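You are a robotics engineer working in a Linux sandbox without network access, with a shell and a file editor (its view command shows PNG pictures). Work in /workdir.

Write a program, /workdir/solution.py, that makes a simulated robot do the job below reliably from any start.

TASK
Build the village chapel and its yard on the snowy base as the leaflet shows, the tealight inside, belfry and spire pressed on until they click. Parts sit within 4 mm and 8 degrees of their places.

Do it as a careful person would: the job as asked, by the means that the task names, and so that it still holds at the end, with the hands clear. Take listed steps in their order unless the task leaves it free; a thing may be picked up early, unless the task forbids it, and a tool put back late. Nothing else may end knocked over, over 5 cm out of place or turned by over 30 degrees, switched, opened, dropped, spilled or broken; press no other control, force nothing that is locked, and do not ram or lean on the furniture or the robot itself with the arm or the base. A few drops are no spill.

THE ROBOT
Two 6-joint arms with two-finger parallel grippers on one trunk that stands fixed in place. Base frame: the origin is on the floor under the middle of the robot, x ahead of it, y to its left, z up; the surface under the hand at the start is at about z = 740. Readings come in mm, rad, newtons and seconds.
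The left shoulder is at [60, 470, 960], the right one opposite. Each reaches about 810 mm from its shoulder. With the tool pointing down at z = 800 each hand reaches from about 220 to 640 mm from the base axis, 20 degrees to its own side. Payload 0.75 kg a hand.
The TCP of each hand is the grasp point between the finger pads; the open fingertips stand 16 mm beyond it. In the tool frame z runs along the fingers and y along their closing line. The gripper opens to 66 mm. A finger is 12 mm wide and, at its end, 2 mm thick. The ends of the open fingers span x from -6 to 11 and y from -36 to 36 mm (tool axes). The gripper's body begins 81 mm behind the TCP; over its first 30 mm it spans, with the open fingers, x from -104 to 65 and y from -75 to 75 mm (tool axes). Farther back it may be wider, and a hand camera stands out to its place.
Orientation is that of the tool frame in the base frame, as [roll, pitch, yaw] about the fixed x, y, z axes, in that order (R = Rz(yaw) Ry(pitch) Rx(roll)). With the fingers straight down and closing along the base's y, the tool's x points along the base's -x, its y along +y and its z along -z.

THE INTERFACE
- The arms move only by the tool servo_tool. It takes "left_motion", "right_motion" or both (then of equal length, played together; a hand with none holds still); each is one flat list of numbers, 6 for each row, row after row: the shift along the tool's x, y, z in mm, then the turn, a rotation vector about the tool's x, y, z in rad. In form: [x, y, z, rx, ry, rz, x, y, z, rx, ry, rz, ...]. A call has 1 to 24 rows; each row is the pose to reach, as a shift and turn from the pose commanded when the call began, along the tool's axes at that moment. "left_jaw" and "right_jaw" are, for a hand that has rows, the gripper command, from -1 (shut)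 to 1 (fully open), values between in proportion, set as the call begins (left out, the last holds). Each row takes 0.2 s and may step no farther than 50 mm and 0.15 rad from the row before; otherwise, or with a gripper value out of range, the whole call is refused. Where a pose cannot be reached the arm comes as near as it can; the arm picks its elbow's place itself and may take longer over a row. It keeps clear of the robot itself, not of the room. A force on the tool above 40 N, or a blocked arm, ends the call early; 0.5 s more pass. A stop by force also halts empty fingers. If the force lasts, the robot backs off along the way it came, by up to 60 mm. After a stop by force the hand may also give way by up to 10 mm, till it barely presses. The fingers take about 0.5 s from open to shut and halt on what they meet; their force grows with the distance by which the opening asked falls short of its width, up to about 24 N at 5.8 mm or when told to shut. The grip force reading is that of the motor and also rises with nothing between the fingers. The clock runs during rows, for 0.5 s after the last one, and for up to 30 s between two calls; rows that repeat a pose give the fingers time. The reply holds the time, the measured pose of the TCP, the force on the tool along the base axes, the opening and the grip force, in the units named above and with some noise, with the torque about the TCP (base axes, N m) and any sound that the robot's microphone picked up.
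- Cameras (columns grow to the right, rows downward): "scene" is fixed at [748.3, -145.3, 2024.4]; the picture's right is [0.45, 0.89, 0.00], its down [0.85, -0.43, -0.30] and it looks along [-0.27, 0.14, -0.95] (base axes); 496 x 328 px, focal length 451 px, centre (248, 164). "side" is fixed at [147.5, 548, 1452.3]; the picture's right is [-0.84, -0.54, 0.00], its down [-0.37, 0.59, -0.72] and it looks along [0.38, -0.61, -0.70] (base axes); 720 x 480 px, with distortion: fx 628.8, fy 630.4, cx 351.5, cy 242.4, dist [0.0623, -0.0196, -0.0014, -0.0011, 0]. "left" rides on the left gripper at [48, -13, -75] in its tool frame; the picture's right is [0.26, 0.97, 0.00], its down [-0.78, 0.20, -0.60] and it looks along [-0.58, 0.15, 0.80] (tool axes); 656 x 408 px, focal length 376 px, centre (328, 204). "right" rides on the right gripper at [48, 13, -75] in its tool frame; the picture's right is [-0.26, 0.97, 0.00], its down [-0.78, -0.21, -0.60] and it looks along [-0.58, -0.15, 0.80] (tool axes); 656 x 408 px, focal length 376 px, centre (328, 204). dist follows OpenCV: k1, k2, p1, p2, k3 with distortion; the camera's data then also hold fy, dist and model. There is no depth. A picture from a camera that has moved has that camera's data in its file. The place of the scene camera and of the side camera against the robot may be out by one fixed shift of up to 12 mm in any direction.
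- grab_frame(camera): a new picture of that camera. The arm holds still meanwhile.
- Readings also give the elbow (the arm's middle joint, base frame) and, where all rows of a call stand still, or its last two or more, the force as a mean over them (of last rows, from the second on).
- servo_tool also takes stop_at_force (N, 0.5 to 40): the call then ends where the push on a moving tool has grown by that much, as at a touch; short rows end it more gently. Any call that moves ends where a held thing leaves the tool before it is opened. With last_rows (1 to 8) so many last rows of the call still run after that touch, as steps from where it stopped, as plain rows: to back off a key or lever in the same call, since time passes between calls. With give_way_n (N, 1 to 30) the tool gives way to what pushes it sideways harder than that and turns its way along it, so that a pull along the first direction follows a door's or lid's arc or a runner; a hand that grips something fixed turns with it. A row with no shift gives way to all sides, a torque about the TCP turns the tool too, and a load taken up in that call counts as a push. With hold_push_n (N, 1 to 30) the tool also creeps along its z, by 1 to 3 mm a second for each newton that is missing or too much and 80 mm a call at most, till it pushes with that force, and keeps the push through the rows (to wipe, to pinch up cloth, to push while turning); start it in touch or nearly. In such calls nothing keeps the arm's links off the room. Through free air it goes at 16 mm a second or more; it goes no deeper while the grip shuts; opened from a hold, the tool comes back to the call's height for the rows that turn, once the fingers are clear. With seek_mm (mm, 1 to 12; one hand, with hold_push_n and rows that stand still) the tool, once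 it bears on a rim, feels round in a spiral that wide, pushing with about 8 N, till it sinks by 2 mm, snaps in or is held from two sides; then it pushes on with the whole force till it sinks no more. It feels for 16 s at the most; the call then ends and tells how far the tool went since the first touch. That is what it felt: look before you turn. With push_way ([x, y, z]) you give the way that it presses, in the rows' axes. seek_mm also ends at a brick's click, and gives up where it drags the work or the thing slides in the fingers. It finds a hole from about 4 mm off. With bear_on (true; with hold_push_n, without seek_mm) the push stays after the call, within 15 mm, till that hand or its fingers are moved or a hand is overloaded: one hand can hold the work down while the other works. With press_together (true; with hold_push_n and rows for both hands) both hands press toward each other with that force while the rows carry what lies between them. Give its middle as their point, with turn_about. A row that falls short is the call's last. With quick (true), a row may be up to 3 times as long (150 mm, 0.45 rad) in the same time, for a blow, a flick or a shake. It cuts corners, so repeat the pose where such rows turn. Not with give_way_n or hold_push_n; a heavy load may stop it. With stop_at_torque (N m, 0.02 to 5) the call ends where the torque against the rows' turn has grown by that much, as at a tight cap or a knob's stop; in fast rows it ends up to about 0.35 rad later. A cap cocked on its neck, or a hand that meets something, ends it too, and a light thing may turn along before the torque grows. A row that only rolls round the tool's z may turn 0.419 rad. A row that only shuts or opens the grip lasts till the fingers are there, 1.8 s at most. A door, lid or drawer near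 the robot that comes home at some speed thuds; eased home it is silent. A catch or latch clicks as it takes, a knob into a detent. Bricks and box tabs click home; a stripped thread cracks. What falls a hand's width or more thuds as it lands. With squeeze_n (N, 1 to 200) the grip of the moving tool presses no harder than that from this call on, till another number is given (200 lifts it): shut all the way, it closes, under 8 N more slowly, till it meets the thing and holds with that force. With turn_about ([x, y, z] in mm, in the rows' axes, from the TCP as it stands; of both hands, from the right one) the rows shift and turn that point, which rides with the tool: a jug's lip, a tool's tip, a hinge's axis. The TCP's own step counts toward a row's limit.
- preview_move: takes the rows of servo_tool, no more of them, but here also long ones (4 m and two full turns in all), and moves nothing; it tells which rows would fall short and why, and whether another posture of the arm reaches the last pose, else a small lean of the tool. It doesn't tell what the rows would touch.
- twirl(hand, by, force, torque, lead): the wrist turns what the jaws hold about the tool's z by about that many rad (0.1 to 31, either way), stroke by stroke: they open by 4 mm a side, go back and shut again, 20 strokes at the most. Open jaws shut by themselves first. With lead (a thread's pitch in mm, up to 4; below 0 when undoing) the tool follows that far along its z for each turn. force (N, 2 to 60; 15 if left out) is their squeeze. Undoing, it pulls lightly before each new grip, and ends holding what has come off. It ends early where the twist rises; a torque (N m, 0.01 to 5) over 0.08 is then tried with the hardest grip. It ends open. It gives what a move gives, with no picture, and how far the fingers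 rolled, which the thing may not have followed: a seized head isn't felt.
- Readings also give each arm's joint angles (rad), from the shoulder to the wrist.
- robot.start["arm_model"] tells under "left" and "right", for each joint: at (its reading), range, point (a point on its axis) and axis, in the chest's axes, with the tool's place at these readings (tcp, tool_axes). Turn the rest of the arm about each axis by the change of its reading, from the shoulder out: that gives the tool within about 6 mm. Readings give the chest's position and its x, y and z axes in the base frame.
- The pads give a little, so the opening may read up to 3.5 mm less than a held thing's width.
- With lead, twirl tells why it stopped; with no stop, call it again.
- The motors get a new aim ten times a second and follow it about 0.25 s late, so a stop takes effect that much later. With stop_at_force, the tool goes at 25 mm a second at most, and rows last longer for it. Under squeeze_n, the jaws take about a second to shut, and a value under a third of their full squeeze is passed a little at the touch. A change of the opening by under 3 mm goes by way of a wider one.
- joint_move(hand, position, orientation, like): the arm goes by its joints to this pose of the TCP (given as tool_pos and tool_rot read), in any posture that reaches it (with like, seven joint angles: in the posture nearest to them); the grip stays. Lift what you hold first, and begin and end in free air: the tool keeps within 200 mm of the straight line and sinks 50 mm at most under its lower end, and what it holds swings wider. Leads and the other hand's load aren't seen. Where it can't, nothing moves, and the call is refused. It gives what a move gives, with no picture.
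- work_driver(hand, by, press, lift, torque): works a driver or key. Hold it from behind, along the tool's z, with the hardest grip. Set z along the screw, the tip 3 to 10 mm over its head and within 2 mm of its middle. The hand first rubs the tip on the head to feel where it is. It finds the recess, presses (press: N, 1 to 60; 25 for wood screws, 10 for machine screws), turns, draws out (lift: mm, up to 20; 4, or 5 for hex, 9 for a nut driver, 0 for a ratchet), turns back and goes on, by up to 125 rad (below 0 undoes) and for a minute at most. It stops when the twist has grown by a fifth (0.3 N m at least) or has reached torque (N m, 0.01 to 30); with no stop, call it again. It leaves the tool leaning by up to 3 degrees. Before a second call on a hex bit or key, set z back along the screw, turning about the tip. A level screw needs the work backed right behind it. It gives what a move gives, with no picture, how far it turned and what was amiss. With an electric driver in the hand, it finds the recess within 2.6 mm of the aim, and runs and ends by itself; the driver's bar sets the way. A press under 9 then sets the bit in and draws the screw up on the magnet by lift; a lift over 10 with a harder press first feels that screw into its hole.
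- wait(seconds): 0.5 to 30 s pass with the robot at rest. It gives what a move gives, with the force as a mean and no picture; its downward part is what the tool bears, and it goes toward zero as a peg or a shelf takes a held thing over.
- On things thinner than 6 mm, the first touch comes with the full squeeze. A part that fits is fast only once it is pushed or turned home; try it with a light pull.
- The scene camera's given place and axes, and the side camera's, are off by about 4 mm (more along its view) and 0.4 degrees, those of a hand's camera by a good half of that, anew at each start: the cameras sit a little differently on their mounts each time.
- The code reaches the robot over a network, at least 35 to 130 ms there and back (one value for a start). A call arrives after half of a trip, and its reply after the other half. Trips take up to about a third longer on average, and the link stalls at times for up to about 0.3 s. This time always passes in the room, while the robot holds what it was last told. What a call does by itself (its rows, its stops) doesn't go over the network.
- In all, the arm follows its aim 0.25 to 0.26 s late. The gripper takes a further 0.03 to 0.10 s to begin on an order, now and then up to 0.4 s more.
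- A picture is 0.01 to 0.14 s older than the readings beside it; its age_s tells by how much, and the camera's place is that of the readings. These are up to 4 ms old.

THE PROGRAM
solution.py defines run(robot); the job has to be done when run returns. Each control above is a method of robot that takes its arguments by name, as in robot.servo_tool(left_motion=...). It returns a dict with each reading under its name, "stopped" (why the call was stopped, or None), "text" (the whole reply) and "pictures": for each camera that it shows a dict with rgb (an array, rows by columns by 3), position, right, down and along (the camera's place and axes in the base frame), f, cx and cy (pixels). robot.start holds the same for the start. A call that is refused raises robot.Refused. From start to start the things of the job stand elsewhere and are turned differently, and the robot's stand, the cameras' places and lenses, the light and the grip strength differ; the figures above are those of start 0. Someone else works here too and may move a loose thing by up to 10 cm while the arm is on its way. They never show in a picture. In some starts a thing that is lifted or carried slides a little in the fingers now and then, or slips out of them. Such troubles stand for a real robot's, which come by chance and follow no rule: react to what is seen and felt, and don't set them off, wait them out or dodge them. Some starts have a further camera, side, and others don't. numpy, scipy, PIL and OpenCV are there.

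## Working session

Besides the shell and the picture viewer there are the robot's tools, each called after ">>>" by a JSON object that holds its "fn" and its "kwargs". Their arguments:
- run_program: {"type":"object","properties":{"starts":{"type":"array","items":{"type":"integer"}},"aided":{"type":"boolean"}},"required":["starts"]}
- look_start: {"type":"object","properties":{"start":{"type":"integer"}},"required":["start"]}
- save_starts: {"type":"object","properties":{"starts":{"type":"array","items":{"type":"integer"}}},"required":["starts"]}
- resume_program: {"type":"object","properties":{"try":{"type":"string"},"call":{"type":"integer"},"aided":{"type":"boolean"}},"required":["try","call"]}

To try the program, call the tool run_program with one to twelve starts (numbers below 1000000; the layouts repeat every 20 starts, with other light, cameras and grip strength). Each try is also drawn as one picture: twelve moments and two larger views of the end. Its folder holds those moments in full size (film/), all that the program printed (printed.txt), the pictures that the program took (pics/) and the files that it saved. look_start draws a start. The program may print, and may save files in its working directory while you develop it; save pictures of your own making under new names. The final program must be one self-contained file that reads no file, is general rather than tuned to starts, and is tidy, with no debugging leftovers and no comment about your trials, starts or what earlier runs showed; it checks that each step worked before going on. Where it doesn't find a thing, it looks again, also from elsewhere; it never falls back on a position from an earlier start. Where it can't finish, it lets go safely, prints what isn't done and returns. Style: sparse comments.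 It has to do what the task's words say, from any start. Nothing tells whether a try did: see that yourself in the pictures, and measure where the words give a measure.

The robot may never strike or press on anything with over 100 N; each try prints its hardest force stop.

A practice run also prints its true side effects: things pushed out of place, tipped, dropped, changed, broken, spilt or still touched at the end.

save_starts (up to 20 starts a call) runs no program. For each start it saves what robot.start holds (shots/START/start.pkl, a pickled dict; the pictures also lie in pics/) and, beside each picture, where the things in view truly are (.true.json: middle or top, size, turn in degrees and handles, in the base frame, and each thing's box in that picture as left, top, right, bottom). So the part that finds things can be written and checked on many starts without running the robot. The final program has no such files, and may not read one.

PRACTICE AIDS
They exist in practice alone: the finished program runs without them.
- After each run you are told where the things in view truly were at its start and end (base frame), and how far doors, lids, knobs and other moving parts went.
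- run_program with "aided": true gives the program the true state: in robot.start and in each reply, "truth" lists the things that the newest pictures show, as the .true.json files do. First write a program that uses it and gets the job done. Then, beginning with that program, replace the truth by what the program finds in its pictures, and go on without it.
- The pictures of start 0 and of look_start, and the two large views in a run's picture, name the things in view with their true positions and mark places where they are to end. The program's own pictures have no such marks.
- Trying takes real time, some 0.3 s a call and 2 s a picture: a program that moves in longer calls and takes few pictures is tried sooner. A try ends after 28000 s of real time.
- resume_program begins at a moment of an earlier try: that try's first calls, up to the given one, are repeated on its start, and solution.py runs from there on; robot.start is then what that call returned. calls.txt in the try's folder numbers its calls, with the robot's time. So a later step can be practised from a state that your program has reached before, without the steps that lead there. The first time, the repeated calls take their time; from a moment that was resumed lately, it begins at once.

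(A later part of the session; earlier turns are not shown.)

```bash
cd /workdir; ls; ls src dev; wc -l src/*.py dev/*.py; cat dev/mk.sh; cat dev/x1.py; cat dev/hooks.py
```

```text
dev
pics
runs
shots
solution.py
src
start0
view
dev:
arm0.py
arm1.py
ba.pkl
ba2.pkl
crop.py
dump.py
e1.py
e2.py
eA.py
env.py
env0.py
f1.py
f2.py
f3.py
hooks.py
kin.py
m1.py
m2.py
m3.py
m4.py
mk.sh
model0.py
mont.py
ov.py
plot.py
raw.py
show.py
sim.py
t1.py
t2.py
t3.py
t4.py
t5.py
t6.py
t7.py
t8.py
viz.py
x1.py
xh.py

src:
a_geom.py
b_kin.py
c_cam.py
d_parts.py
e_world.py
f_arm.py
g_plan.py
h_task.py
   274 src/a_geom.py
    64 src/b_kin.py
   178 src/c_cam.py
   141 src/d_parts.py
   252 src/e_world.py
   192 src/f_arm.py
   201 src/g_plan.py
   263 src/h_task.py
    22 dev/arm0.py
    80 dev/arm1.py
    15 dev/crop.py
     6 dev/dump.py
    32 dev/e1.py
    13 dev/e2.py
    21 dev/eA.py
    26 dev/env.py
     6 dev/env0.py
    29 dev/f1.py
    43 dev/f2.py
    40 dev/f3.py
   103 dev/hooks.py
    40 dev/kin.py
    13 dev/m1.py
    33 dev/m2.py
    30 dev/m3.py
    24 dev/m4.py
    73 dev/model0.py
    15 dev/mont.py
    14 dev/ov.py
    11 dev/plot.py
     4 dev/raw.py
    14 dev/show.py
    12 dev/sim.py
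    15 dev/t1.py
    14 dev/t2.py
    18 dev/t3.py
    22 dev/t4.py
    25 dev/t5.py
    12 dev/t6.py
    24 dev/t7.py
    25 dev/t8.py
   134 dev/viz.py
     5 dev/x1.py
     4 dev/xh.py
  2582 total
#!/bin/bash
# mk.sh [experiment file]
cd /workdir; cat src/*.py dev/hooks.py $1 > solution.py; python -c "import ast;ast.parse(open('solution.py').read())"
def dev(robot):
    b = fresh(robot); b.survey(); b.find_loose(); save(b, 'found')
    b.draw_base(); save(b, 'drawn')
    for name in STEPS:
        b.carry(b.world[name]); save(b, name.replace(' ', '_'))


# ======== dev hooks
import pickle, time, os
np.set_printoptions(suppress=True, precision=2, linewidth=200)
class Counted:
    def __init__(s, robot, n=0): s._r, s.n, s.Refused, s.start = robot, n, robot.Refused, robot.start
    def __getattr__(s, k):
        def f(**kw):
            s.n += 1; r = getattr(s._r, k)(**kw)
            if r.get('stopped'): LOG('  STOPPED', r['stopped'])
            if r.get('truth'): s.truth = r['truth']
            return r
        return f
RB = None; T0 = time.time(); LOGF = None
def LOG(*a):
    global LOGF
    if LOGF is None: LOGF = open('log.txt', 'w')
    print(f'[{RB.n if RB else 0} {time.time() - T0:.0f}s]', *[round(x, 2) if isinstance(x, float) else x for x in a], file=LOGF, flush=True)
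def dump(b):
    w = b.world
    idx = {id(f): i for i, f in enumerate(w.frames)}
    fr = [({k: v for k, v in f.__dict__.items() if k in ('error', 'q', 'command', 'jaw', 'friction', 'friction_doubt', 'gap', 'grip', 'force')} if isinstance(f, Arm) else
           dict(T=f.T, parent=None if f.parent is None else idx[id(f.parent)], name=f.name)) for f in w.frames]
    import copy
    return copy.deepcopy(dict(P=w.P, frames=fr, n=RB.n if RB else 0, extra={k: v for k, v in b.__dict__.items() if isinstance(v, (list, dict, set, float, int, str)) and k != 'arms'}))
def restore(b, d):
    w = b.world; w.P = d['P'].copy()
    for f, x in zip(w.frames, d['frames']):
        if isinstance(f, Arm): f.__dict__.update(x); f.now = None; f.caution = 0
        else: f.T, f.parent = x['T'], None if x['parent'] is None else w.frames[x['parent']]
    b.__dict__.update(d['extra'])
def save(b, name): pickle.dump(dump(b), open(f'st_{name}.pkl', 'wb')); LOG('saved', name)
BUILD = None
_init = Builder.__init__
def init(s, robot):
    global BUILD
    _init(s, robot); BUILD = s
Builder.__init__ = init
_pinit = Picture.__init__
def pinit(s, data): _pinit(s, data); s.n = RB.n if RB else 0; s.data = data
Picture.__init__ = pinit
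_fit = View.fit
def fit(v):
    if RB is not None:
        os.makedirs('v', exist_ok=True)
        names = [getattr(x, 'name', 'finger') for x in v.bodies]
        k = len([f for f in os.listdir('v') if f.startswith(f'{v.pic.n:04d}') and f.endswith('pkl')])
        tag = f'v/{v.pic.n:04d}_{k}'
        d = dict(v.pic.data); d['rgb'] = cv2.imencode('.png', d['rgb'])[1] if k == 0 else None
        pickle.dump(dict(state=dump(BUILD), pic=d, cam=v.world.frames.index(v.frames[0]), bodies=names), open(tag + '.pkl', 'wb'))
    before = [inv(v.poses[0]) @ T for T in v.poses[1:]]
    share = _fit(v)
    if RB is not None:
        side = getattr(v.frames[0].parent, 'side', 'scene')
        if share is None: LOG('  view', side, names, None)
        else:
            per = [f'{n}:{v.met[(v.E.owner == i) & ~v.E.crease].sum()}/{((v.E.owner == i) & ~v.E.crease).sum()}' for i, n in enumerate(names)]
            LOG('  view', side, ' '.join(per), f'share {share:.2f} |u| {norm(v.u):.1f} moved', between(before[0], inv(v.poses[0]) @ v.poses[1]) * [1, 1, 1, 57.3, 57.3, 57.3])
            im = (255 * (v.pic.rgb / 255) ** 0.8).astype(np.uint8)[:, :, ::-1].copy()
            for u, m in zip(v.pixels(v.E)[0], v.met): cv2.circle(im, tuple(np.round(u * 8).astype(int)), 5, (0, 255, 0) if m else (255, 0, 255), -1, cv2.LINE_AA, 3)
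            cv2.imwrite(tag + '.jpg', im, [cv2.IMWRITE_JPEG_QUALITY, 92])
    return share
View.fit = fit
_follow = Arm.follow
def follow(s, path, *a, **k):
    ok = _follow(s, path, *a, **k)
    LOG('  move', s.side, ok, 'at', s.pose()[:3, 3].round(1), 'miss', s.pose()[:3, 3] - s.pose(path[-1])[:3, 3], 'dq', ((s.q - path[-1]) * 1000).round(0), 'F', s.force, 'gap', s.gap)
    return ok
Arm.follow = follow
_run = run
def run(robot):
    global RB
    RB = Counted(robot)
    try: (dev if 'dev' in globals() else _run)(RB)
    finally:
        if BUILD: save(BUILD, 'end')
def resumed(robot, path):
    d = pickle.load(open('/workdir/runs/' + path, 'rb')); robot.n = d['n']
    st = pickle.load(open('/workdir/shots/0/start.pkl', 'rb'))
    import glob
    first = {}
    for f in sorted(glob.glob('/workdir/runs/' + path.split('/')[0] + '/first.pkl')): st = pickle.load(open(f, 'rb'))
    now = robot.start; robot.start = st
    pickle.dump(st, open('first.pkl', 'wb'))
    b = Builder(robot); restore(b, d); return b
def fresh(robot):
    pickle.dump(robot.start, open('first.pkl', 'wb')); return Builder(robot)
def foot(b, part, angle=0):
    return between(b.target(part, angle), part.pose()) * [1, 1, 1, 57.3, 57.3, 57.3]
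def doubt(b, part):
    J = part.against(b.base); return np.sqrt(np.diag(J @ b.world.P @ J.T))
SENT = []
_send = Arm.send
def send(s, commands, *a, **k):
    q0, c0, t0 = s.q, s.command, getattr(s, 'reply', {}).get('time', 0)
    ok = _send(s, commands, *a, **k); r = s.reply
    SENT.append(dict(n=RB.n, side=s.side, q0=q0, c0=c0, cs=np.array(commands), q=s.q, t=r['time'], F=np.r_[r[s.side + '_wrist_force'], r[s.side + '_torque']], Fm=r.get(s.side + '_mean force'), ok=ok))
    if len(r['text'].splitlines()) > 23 or not ok: LOG('  text', [l for l in r['text'].splitlines() if not l.startswith(('left_', 'right_', 'chest', 'time')) and 'joints allow' not in l])
    return ok
Arm.send = send
_save = save
def save(b, name): _save(b, name); pickle.dump(SENT, open('sent.pkl', 'wb'))
```

```bash
cd /workdir; cat src/a_geom.py src/b_kin.py src/c_cam.py
```

```text
import itertools

import cv2
import numpy as np
from scipy.sparse.csgraph import dijkstra
from scipy.spatial import ConvexHull
from scipy.spatial.transform import Rotation

cv2.setNumThreads(1)
DEG = np.pi / 180
EX, EY, EZ = np.eye(3)
TABLE_Z = 740.0


# ---------------------------------------------------------------- poses

def skew(v):
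    return np.array([[0, -v[2], v[1]], [v[2], 0, -v[0]], [-v[1], v[0], 0]])


def expm(w):
    t = np.sqrt(w[0] ** 2 + w[1] ** 2 + w[2] ** 2)
    if t < 1e-12:
        return np.eye(3)
    k = skew(np.asarray(w) / t)
    return np.eye(3) + np.sin(t) * k + (1 - np.cos(t)) * k @ k


def logm(R):
    w = np.array([R[2, 1] - R[1, 2], R[0, 2] - R[2, 0], R[1, 0] - R[0, 1]]) / 2
    sin, cos = np.sqrt(w @ w), (np.trace(R) - 1) / 2
    if cos < -0.9:
        return Rotation.from_matrix(R).as_rotvec()
    return w if sin < 1e-9 else w * np.arctan2(sin, cos) / sin


def pose(p=(0, 0, 0), R=None):
    T = np.eye(4)
    T[:3, 3] = p
    if R is not None:
        T[:3, :3] = R
    return T


def turn(axis, degrees):
    return pose(R=expm(np.asarray(axis, float) * degrees * DEG))


def inv(T):
    return pose(-T[:3, :3].T @ T[:3, 3], T[:3, :3].T)


def apply(T, X):
    return np.asarray(X) @ T[:3, :3].T + T[:3, 3]


def nudge(T, d):
    """Shift and turn a pose along its own axes."""
    return T @ pose(d[:3], expm(d[3:]))


def between(A, B):
    D = inv(A) @ B
    return np.r_[D[:3, 3], logm(D[:3, :3])]


def carried(T):
    """What a nudge of a frame does to another that is fixed in it at T."""
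    A = np.zeros((6, 6))
    A[:3, :3] = A[3:, 3:] = T[:3, :3].T
    A[:3, 3:] = -T[:3, :3].T @ skew(T[:3, 3])
    return A


def raised(T, dz):
    return pose((0, 0, dz)) @ T


def heading(T):
    return np.arctan2(T[1, 0], T[0, 0]) / DEG


def slant(T):
    return np.arccos(np.clip(T[2, 2], -1, 1)) / DEG


def norm(v):
    return np.linalg.norm(v, axis=-1)


# ---------------------------------------------------------------- solids

def inside(poly, P):
    a, b = poly, np.roll(poly, -1, 0)
    x, y = P[:, :1], P[:, 1:2]
    cross = a[:, 0] + (y - a[:, 1]) * (b[:, 0] - a[:, 0]) / (b[:, 1] - a[:, 1] + 1e-12)
    return (((a[:, 1] > y) != (b[:, 1] > y)) & (x < cross)).sum(1) % 2 == 1


def along(a, b, step):
    n = max(1, int(norm(b - a) / step + 0.37))
    return a + (np.arange(n)[:, None] + 0.5) / n * (b - a), np.tile((b - a) / norm(b - a), (n, 1))


def outline(poly, z, step):
    pts = np.c_[poly, np.full(len(poly), z)]
    return [along(a, b, step) for a, b in zip(pts, np.roll(pts, -1, 0))]


def corners(lo, hi):
    return np.array(list(itertools.product(*zip(lo, hi))), float)


class Prism:
    """A polygon drawn out along its own z, with marks painted on its end faces."""

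    def __init__(self, poly, z0, z1, paint, frame=None, marks=(), side=None, step=3.0):
        self.poly, self.z = np.array(poly, float), (z0, z1)
        self.paint, self.side = paint, paint if side is None else side
        self.frame = np.eye(4) if frame is None else frame
        self.marks = [(np.array(p, float), colour, ends) for p, colour, ends in marks]
        self.box = corners(np.r_[self.poly.min(0), z0], np.r_[self.poly.max(0), z1])
        self.rims = []
        for end, z in enumerate(self.z):
            edges = outline(self.poly, z, step)
            edges += [e for p, _, ends in self.marks if end in ends for e in outline(p, z, min(step, 3.0))]
            self.rims += edges
        if z1 - z0 > 1.5:
            self.rims += [along(np.r_[p, z0], np.r_[p, z1], step) for p in self.poly]
        self.rims = [np.vstack(x) for x in zip(*self.rims)]

    def edges(self, eye):
        return self.rims

    def cast(self, o, D):
        a = self.poly
        e = np.roll(a, -1, 0) - a
        w = a - o[:2]
        den = D[:, :1] * e[:, 1] - D[:, 1:2] * e[:, 0] + 1e-12
        t = (w[:, 0] * e[:, 1] - w[:, 1] * e[:, 0]) / den
        s = (w[:, 0] * D[:, 1:2] - w[:, 1] * D[:, :1]) / den
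        z = o[2] + t * D[:, 2:]
        t[(t < 0) | (s < 0) | (s > 1) | (z < self.z[0]) | (z > self.z[1])] = np.inf
        face, t = t.argmin(1) + 2, t.min(1)
        paint = np.full(len(D), self.side)
        if not self.z[0] <= o[2] <= self.z[1]:
            end = int(o[2] > self.z[1])
            tc = (self.z[end] - o[2]) / (D[:, 2] + 1e-12)
            P = o[:2] + tc[:, None] * D[:, :2]
            k = np.flatnonzero((tc > 0) & (tc < t) & inside(a, P))
            t[k], face[k], paint[k] = tc[k], end, self.paint
            for poly, colour, ends in self.marks:
                if end in ends:
                    j = k[((P[k] > poly.min(0)) & (P[k] < poly.max(0))).all(1)]
                    paint[j[inside(poly, P[j])]] = colour
        return t, paint, face


class Lathe:
    """A turned shape: rows of (radius, height, paint of the band up to the next row)."""

    def __init__(self, rows, frame=None, step=2.0):
        rows = np.array(rows, float)
        self.r, self.h, self.paint = rows[:, 0], rows[:, 1], rows[:-1, 2].astype(int)
        self.frame = np.eye(4) if frame is None else frame
        self.box = corners((-self.r.max(),) * 2 + (self.h.min(),), (self.r.max(),) * 2 + (self.h.max(),))
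        self.step = step
        way = np.unwrap(np.arctan2(np.diff(self.h), np.diff(self.r)))
        sharp = np.r_[True, (abs(np.diff(way)) > 0.6) | (np.diff(self.paint) != 0), True]
        self.rings = []
        for r, h in rows[sharp & (self.r > 1), :2]:
            a = np.linspace(0, 2 * np.pi, int(6.3 * r / step + 4.37), endpoint=False)
            self.rings.append((np.c_[r * np.cos(a), r * np.sin(a), h + 0 * a], np.c_[-np.sin(a), np.cos(a), 0 * a]))

    def edges(self, eye):
        found = list(self.rings)
        far, way = np.hypot(eye[0], eye[1]) + 1e-9, np.arctan2(eye[1], eye[0])
        for r0, r1, h0, h1 in zip(self.r, self.r[1:], self.h, self.h[1:]):
            if abs(h1 - h0) > 0.2:
                c = (r0 + (r1 - r0) / (h1 - h0) * (eye[2] - h0)) / far
                for a in (way + np.arccos(c), way - np.arccos(c)) if abs(c) < 1 else ():
                    u = np.array([np.cos(a), np.sin(a)])
                    found.append(along(np.r_[r0 * u, h0], np.r_[r1 * u, h1], self.step))
        return [np.vstack(x) for x in zip(*found)]

    def cast(self, o, D):
        r0, r1, h0, h1 = self.r[:-1], self.r[1:], self.h[:-1], self.h[1:]
        flat = abs(h1 - h0) < 1e-6
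        k = (r1 - r0) / np.where(flat, 1, h1 - h0)
        c0, dz = r0 + k * (o[2] - h0), D[:, 2:] + 1e-12
        A = (D[:, :2] ** 2).sum(1)[:, None] - (k * dz) ** 2
        B = (D[:, :2] @ o[:2])[:, None] - c0 * k * dz
        disc = B * B - A * (o[:2] @ o[:2] - c0 * c0)
        best = np.full(A.shape, np.inf)
        for sign in (-1, 1):
            t = (-B + sign * np.sqrt(np.maximum(disc, 0))) / (A + 1e-15)
            z = o[2] + t * dz
            best = np.where((disc > 0) & (t > 0) & ((z - h0) * (z - h1) <= 0) & (t < best), t, best)
        t = (h0[flat] - o[2]) / dz
        r = np.hypot(o[0] + t * D[:, :1], o[1] + t * D[:, 1:2])
        best[:, flat] = np.where((t > 0) & ((r - r0[flat]) * (r - r1[flat]) <= 0), t, np.inf)
        band = best.argmin(1)
        return best.min(1), self.paint[band], flat[band] * (band + 1)


class Hull:
    """A convex solid, to be seen or to be kept clear of."""

    def __init__(self, points, paint=0, traced=None):
        hull = ConvexHull(points)
        self.points, self.faces, self.equations = hull.points, hull.simplices, hull.equations
        self.neighbours = hull.neighbors
        self.planes = np.unique(hull.equations.round(5), axis=0)
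        self.box = hull.points[hull.vertices]
        self.middle = (self.box.min(0) + self.box.max(0)) / 2
        self.radius = norm(self.box - self.middle).max()
        self.frame, self.paint, self.traced = np.eye(4), paint, traced

    def distance(self, X):
        return (X @ self.planes[:, :3].T + self.planes[:, 3]).max(-1)

    def cloud(self, step):
        found = []
        for a, b, c in self.points[self.faces]:
            n = int(max(norm(a - b), norm(b - c), norm(c - a)) / step * 2) + 1
            i, j = np.array([(i, j) for i in range(n + 1) for j in range(n + 1 - i)]).T[:, :, None] / n
            found.append(a + i * (b - a) + j * (c - a))
        X = np.vstack(found)
        X = X[np.argsort(-np.sum(X @ self.planes[:, :3].T + self.planes[:, 3] > -0.01, 1), kind="stable")]
        return X[np.unique(np.floor(X / step), axis=0, return_index=True)[1]]

    def edges(self, eye):
        found = [(np.zeros((0, 3)), np.zeros((0, 3)))]
        front = self.equations[:, :3] @ eye + self.equations[:, 3] > 0
        for i in np.flatnonzero(front) if self.traced is not None else ():
            for j in np.flatnonzero(~front[self.neighbours[i]]):
                X, way = along(*self.points[np.delete(self.faces[i], j)], 1.2)
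                found.append((X[X[:, 2] > self.traced], way[X[:, 2] > self.traced]))
        return [np.vstack(x) for x in zip(*found)]

    def cast(self, o, D):
        slope = D @ self.planes[:, :3].T + 1e-12
        t = -(self.planes[:, :3] @ o + self.planes[:, 3]) / slope
        enter, leave = np.where(slope < 0, t, 0).max(1), np.where(slope > 0, t, np.inf).min(1)
        return np.where(enter < leave, enter, np.inf), np.full(len(D), self.paint), np.zeros(len(D), int)


def block(x, y, z):
    return corners(*zip(x, y, z))


def rounded(*rows):
    """Points round a turned shape, from rows of (radius, height)."""
    return np.array([(x, y, z) for r, z in rows for x, y in disc(0, 0, 1.02 * r, 12)])


def rect(x, y, w, h):
    return [(x - w / 2, y - h / 2), (x + w / 2, y - h / 2), (x + w / 2, y + h / 2), (x - w / 2, y + h / 2)]


def disc(x, y, r, n=16, span=(0, 360)):
    a = np.linspace(span[0], span[1], n, endpoint=span[1] - span[0] < 360) * DEG
    return list(zip(x + r * np.cos(a), y + r * np.sin(a)))


def arch(x, y0, y1, r):
    return [(x - r, y0), (x + r, y0)] + disc(x, y1 - r, r, 7, (0, 180))


def mirrored(half):
    return list(half) + [(-x, y) for x, y in half[::-1] if x > 0]


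UPRIGHT = turn(EX, 90)


# ---------------------------------------------------------------- arm geometry

SIDES = ("left", "right")
LINKS = np.array([[0, 0, 0], [0, 0, 0], [59.55, 0, 300], [0, 0, 200], [0, 0, 100], [0, 0, 0]])
UPPER, FORE, HAND = np.hypot(59.55, 300), 300.0, 200.0
ELBOW = np.arctan2(59.55, 300)
Q_LOW = np.array([-2.9, -1.7, ELBOW + 0.12, -2.95, -1.75, -2.95])
Q_HIGH = np.array([2.9, 1.195, 2.9, 2.95, 2.1, 2.95])


class Chain:
    """The six joints of one arm."""

    def __init__(self, side):
        self.sign = -1 if side == "left" else 1
        self.shoulder = np.array([60.0, -470.0 * self.sign, 960.0])
        self.axes = np.array([EZ * self.sign, EY, EY, EZ * self.sign, EY, EZ * self.sign])

    def joints(self, q):
        """Tool pose, and a point and the direction of each joint's axis."""
        R, p = np.eye(3), self.shoulder
        points, axes = np.empty((6, 3)), np.empty((6, 3))
        for i, axis in enumerate(self.axes):
            points[i] = p = p + R @ LINKS[i]
            axes[i] = R @ axis
            c, s = np.cos(q[i]), np.sin(q[i]) * axis.sum()
            R = R @ np.array([[c, -s, 0], [s, c, 0], [0, 0, 1]] if axis[2] else [[c, 0, s], [0, 1, 0], [-s, 0, c]])
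        return pose(p + HAND * R[:, 2], R), points, axes

    def tool(self, q):
        return self.joints(q)[0]

    def jacobian(self, q):
        """Shift and turn of the tool, along its own axes, for each joint."""
        T, points, axes = self.joints(q)
        return np.vstack([(np.cross(axes, T[:3, 3] - points) @ T[:3, :3]).T, (axes @ T[:3, :3]).T])

    def solve(self, T, near=None):
        """Elbow-up joint angles for a tool pose, or None."""
        w = T[:3, 3] - HAND * T[:3, 2] - self.shoulder
        bend = (w @ w - UPPER ** 2 - FORE ** 2) / (2 * UPPER * FORE)
        if abs(bend) >= 1:
            return None
        bend, swing = np.arccos(bend), np.arctan2(w[1], w[0])
        lift = np.arctan2(np.hypot(w[0], w[1]), w[2]) - np.arctan2(FORE * np.sin(bend), UPPER + FORE * np.cos(bend))
        M = (expm((0, 0, swing)) @ expm((0, lift + bend, 0))).T @ T[:3, :3]
        near = np.array([0, 0, 0, 0, 1, 0]) if near is None else near
        options = []
        for s in (1, -1):
            q = np.array([swing, lift - ELBOW, bend + ELBOW, np.arctan2(s * M[1, 2], s * M[0, 2]),
                          s * np.arccos(np.clip(M[2, 2], -1, 1)), np.arctan2(s * M[2, 1], -s * M[2, 0])])
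            q[[0, 3, 5]] *= self.sign
            options.append(q)
        return min(options, key=lambda q: abs(q - near)[3:5].sum())

    def read(self, reading, side):
        """Joint angles from a reading, refined by its tool pose."""
        q = np.delete(reading[side + "_joint angles"], 2)
        T = pose(reading[side + "_tool_pos"], Rotation.from_euler("xyz", reading[side + "_tool_rot"]).as_matrix())
        scale = np.array([1 / 0.13] * 3 + [1 / 0.0008] * 3)
        J = self.jacobian(q) * scale[:, None]
        return q + np.linalg.solve(J.T @ J + np.eye(6) / 0.0006 ** 2, J.T @ (between(self.tool(q), T) * scale))


# ---------------------------------------------------------------- pictures

PAINTS = [  # usual colour, and the spread of its red/green, blue/green and brightness, in logarithms
    ((128, 128, 128), (1, 1, 1)),
    ((30, 30, 30), (0.1, 0.1, 0.5)),
    ((120, 70, 62), (0.13, 0.08, 0.4)),
    ((195, 195, 182), (0.06, 0.07, 0.25)),
    ((55, 55, 50), (0.08, 0.1, 0.55)),
    ((125, 115, 95), (0.06, 0.08, 0.3)),
    ((185, 135, 75), (0.1, 0.15, 0.45)),
    ((52, 52, 85), (0.1, 0.16, 0.45)),
    ((165, 120, 35), (0.12, 0.3, 0.45)),
    ((170, 165, 155), (0.07, 0.08, 0.35)),
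    ((140, 35, 30), (0.22, 0.12, 0.4)),
    ((35, 33, 30), (0.1, 0.1, 0.5)),
    ((40, 60, 42), (0.15, 0.15, 0.5)),
    ((125, 100, 50), (0.12, 0.2, 0.5)),
    ((110, 110, 102), (0.07, 0.08, 0.4)),
    ((120, 105, 92), (0.12, 0.1, 0.5)),
    ((175, 168, 150), (0.07, 0.08, 0.35)),
    ((42, 40, 37), (0.09, 0.09, 0.45))]
(ANY, HIDDEN, TABLE, SNOW, HOLE, STONE, WOOD, BLUE, GOLD, WHITE, RED, BLACK, GREEN, TINSEL, SHADE, WAX, PAPER,
 FINGER) = range(len(PAINTS))


def log_colour(rgb):
    L = np.log(np.maximum(rgb, 0) + 12.0)
    return np.stack([L[..., 0] - L[..., 1], L[..., 2] - L[..., 1], L.mean(-1)], -1)


PAINT_MEAN = log_colour(np.array([rgb for rgb, _ in PAINTS], float))
PAINT_SPREAD = np.array([spread for _, spread in PAINTS])


class Picture:
    def __init__(self, data):
        rgb, self.f, self.c = data["rgb"], float(data["f"]), np.array([data["cx"], data["cy"]], float) - 0.5
        if data.get("dist") is not None:
            K = np.array([[self.f, 0, self.c[0]], [0, data.get("fy", self.f), self.c[1]], [0, 0, 1]])
            plain = K.copy()
            plain[1, 1] = self.f
            rgb = cv2.undistort(np.ascontiguousarray(rgb), K, np.array(data["dist"], float), None, plain)
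        self.rgb = np.ascontiguousarray(rgb, np.float32)
        self.size = np.array(rgb.shape[1::-1])
        u, _, v = np.linalg.svd(np.array([data["right"], data["down"], data["along"]], float).T)
        self.T = pose(data["position"], u @ v)
        self.cast, self.maps = np.zeros(3), {}

    def project(self, Xc):
        return self.f * Xc[..., :2] / np.maximum(Xc[..., 2:], 1e-3) + self.c

    def rays(self, uv):
        return np.c_[(uv - self.c) / self.f, np.ones(len(uv))]

    def sample(self, uv):
        uv = uv.astype(np.float32)
        return cv2.remap(self.rgb, uv[..., 0], uv[..., 1], cv2.INTER_LINEAR, borderMode=cv2.BORDER_REPLICATE)

    def within(self, uv, rim=3):
        return ((uv > rim) & (uv < self.size - 1 - rim)).all(-1)

    def trace(self, T, items, uv):
        """Depth, paint, item and face that the model shows at these pixels of a camera at T."""
        D = self.rays(uv)
        down = D @ T[2, :3]
        depth = np.where(down < -1e-3, (TABLE_Z - T[2, 3]) / np.minimum(down, -1e-3), 1e5)
        x, y = T[:2, 3:] + T[:2, :3] @ D.T * depth
        paint = np.where((x > 250) & (x < 800) & (y > -320) & (y < 275), TABLE, ANY)
        item, face = np.full(len(uv), -1), np.zeros(len(uv), int)
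        back = inv(T)
        for i, (solids, where) in enumerate(items):
            for j, solid in enumerate(solids):
                M = back @ where @ solid.frame
                box = apply(M, solid.box)
                if box[:, 2].max() < 5:
                    continue
                k = np.arange(len(uv))
                if box[:, 2].min() > 1:
                    box = self.project(box)
                    k = np.flatnonzero(((uv >= box.min(0)) & (uv <= box.max(0))).all(1))
                if len(k):
                    t, p, f = solid.cast(-M[:3, 3] @ M[:3, :3], D[k] @ M[:3, :3])
                    hit = t < depth[k]
                    k = k[hit]
                    depth[k], paint[k], item[k], face[k] = t[hit], p[hit], i, f[hit] + 100 * j
        return depth, paint, item, face

    def likeness(self, rgb, paint):
        """From 0 to 1: how well these colours go with these paints."""
        d = (log_colour(rgb) - self.cast - PAINT_MEAN[paint]) / PAINT_SPREAD[paint]
        return np.where(paint == ANY, 0.5, (1 + (d * d).sum(-1) / 6) ** -2.5)

    def paint_map(self, paint):
        if paint not in self.maps:
            like = self.likeness(cv2.GaussianBlur(self.rgb, (0, 0), 1.0), np.array(paint)) ** 0.5
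            self.maps[paint] = np.pad(like.astype(np.float32)[1:-1, 1:-1], 1)
        return self.maps[paint]


class Edges:
    """The model's edge points that a camera should see, with the paints on their two sides."""

    def __init__(self, pic, T, items, wanted, most=260):
        back = inv(T)
        X, way, owner = [np.zeros((0, 3))], [np.zeros((0, 3))], [np.zeros(0, int)]
        for i in wanted:
            solids, where = items[i]
            for solid in solids:
                x, w = solid.edges(apply(inv(where @ solid.frame), T[:3, 3]))
                X.append(apply(solid.frame, x))
                way.append(w @ solid.frame[:3, :3].T)
                owner.append(np.full(len(x), i))
        X, way, owner = np.vstack(X), np.vstack(way), np.concatenate(owner)
        M = np.array([back @ where for _, where in items])[owner]
        Xc = np.einsum("nij,nj->ni", M[:, :3, :3], X) + M[:, :3, 3]
        uv = pic.project(Xc)
        t = pic.project(Xc + 0.1 * np.einsum("nij,nj->ni", M[:, :3, :3], way)) - uv
        k = np.flatnonzero((Xc[:, 2] > 25) & pic.within(uv) & (norm(t) * Xc[:, 2] > 0.025 * pic.f))
        k = k[pic.trace(T, items, uv[k])[0] > Xc[k, 2] - 0.7]
        n = t[k, ::-1] * [-1, 1] / norm(t[k])[:, None]
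        depth, paint, item, face = (a.reshape(4, -1) for a in pic.trace(
            T, items, np.vstack([uv[k] + s * n for s in (-0.6, 0.6, -2.2, 2.2)])))
        good = (paint[0] == paint[2]) & (paint[1] == paint[3]) & (paint != HIDDEN).all(0)
        own = item[:2] == owner[k]
        good &= (own | (depth[:2] > Xc[k, 2] - 3)).all(0) & own.any(0)
        crease = paint[0] == paint[1]
        good &= ~crease | (((face[0] != face[1]) | (item[0] != item[1])) & (face[0] == face[2]) & (face[1] == face[3]))
        for i in wanted:
            mine = np.flatnonzero(good & (owner[k] == i))
            if len(mine) > most:
                good[mine] = False
                good[mine[np.linspace(0, len(mine) - 1, most).astype(int)]] = True
        self.index = k = k[good]
        self.X, self.owner, self.uv, self.n = X[k], owner[k], uv[k], n[good]
        self.paint, self.crease = paint[:2, good], crease[good]

    def match(self, pic, uv, reach):
        """Offset along each normal to the best-fitting edge in the picture, and its quality."""
        if not len(uv):
            return np.zeros(0), np.zeros(0)
        half = int(np.ceil(2 * np.max(reach))) + 5
        s = np.arange(-half, half + 1) / 2
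        line = uv[:, None] + s[:, None] * self.n[:, None]
        side = (self.n[:, ::-1] * [0.8, -0.8])[:, None]
        rgb = (pic.sample(line) + pic.sample(line + side) + pic.sample(line - side)) / 3
        step = norm(rgb[:, 6:-4] - rgb[:, 4:-6])
        wide = norm(rgb[:, 7:-3] - rgb[:, 3:-7])
        slope = step + 0.5 * wide
        lo, hi = rgb[:, 1:-9], rgb[:, 9:-1]
        contrast = norm(hi - lo) / (norm(hi + lo) / 2 + 30)
        a, b = self.paint[:, :, None]
        right = pic.likeness(lo, a) * pic.likeness(hi, b)
        wrong = pic.likeness(lo, b) * pic.likeness(hi, a)
        quality = right ** 0.35 * np.minimum(2 * right / (right + wrong + 1e-9), 1) * contrast / (contrast + 0.12)
        peak = np.zeros(slope.shape, bool)
        peak[:, 1:-1] = (slope[:, 1:-1] >= slope[:, :-2]) & (slope[:, 1:-1] > slope[:, 2:]) & (slope[:, 1:-1] > 7)
        peak &= slope > 0.6 * cv2.dilate(slope, np.ones((1, 9), np.uint8))
        s = s[5:-5] / np.reshape(reach, (-1, 1))
        j = np.argmax(quality * peak * (abs(s) <= 1) * (1 - 0.5 * s * s), 1)
        i = np.arange(len(j))
        found = quality[i, j] * peak[i, j]
        j = np.clip(j, 1, slope.shape[1] - 2)
        y0, y1, y2 = slope[i, j - 1], slope[i, j], slope[i, j + 1]
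        return (j + 5 - half + np.clip(0.5 * (y0 - y2) / (y0 - 2 * y1 + y2 - 1e-9), -1, 1)) / 2, found

    def agreement(self, pic, Xc, ways, grid, gap=2.2):
        """How well the paints change across the edges, for each shift of the points by grid times ways."""
        k = np.flatnonzero(~self.crease)
        k = k[np.linspace(0, len(k) - 1, min(len(k), 130)).astype(int)]
        score, grid = np.zeros(len(grid), np.float32), grid.astype(np.float32)
        for i in k:
            uv = pic.project(grid @ ways[i].T.astype(np.float32) + Xc[i].astype(np.float32))
            (x0, y0), (x1, y1) = (np.clip(uv + 0.5 + s * gap * self.n[i], 0, pic.size - 1).astype(int).T for s in (-1, 1))
            a, b = (pic.paint_map(p) for p in self.paint[:, i])
            score += np.maximum(a[y0, x0] * b[y1, x1] - b[y0, x0] * a[y1, x1], 0)
        return score / max(len(k), 1)
```

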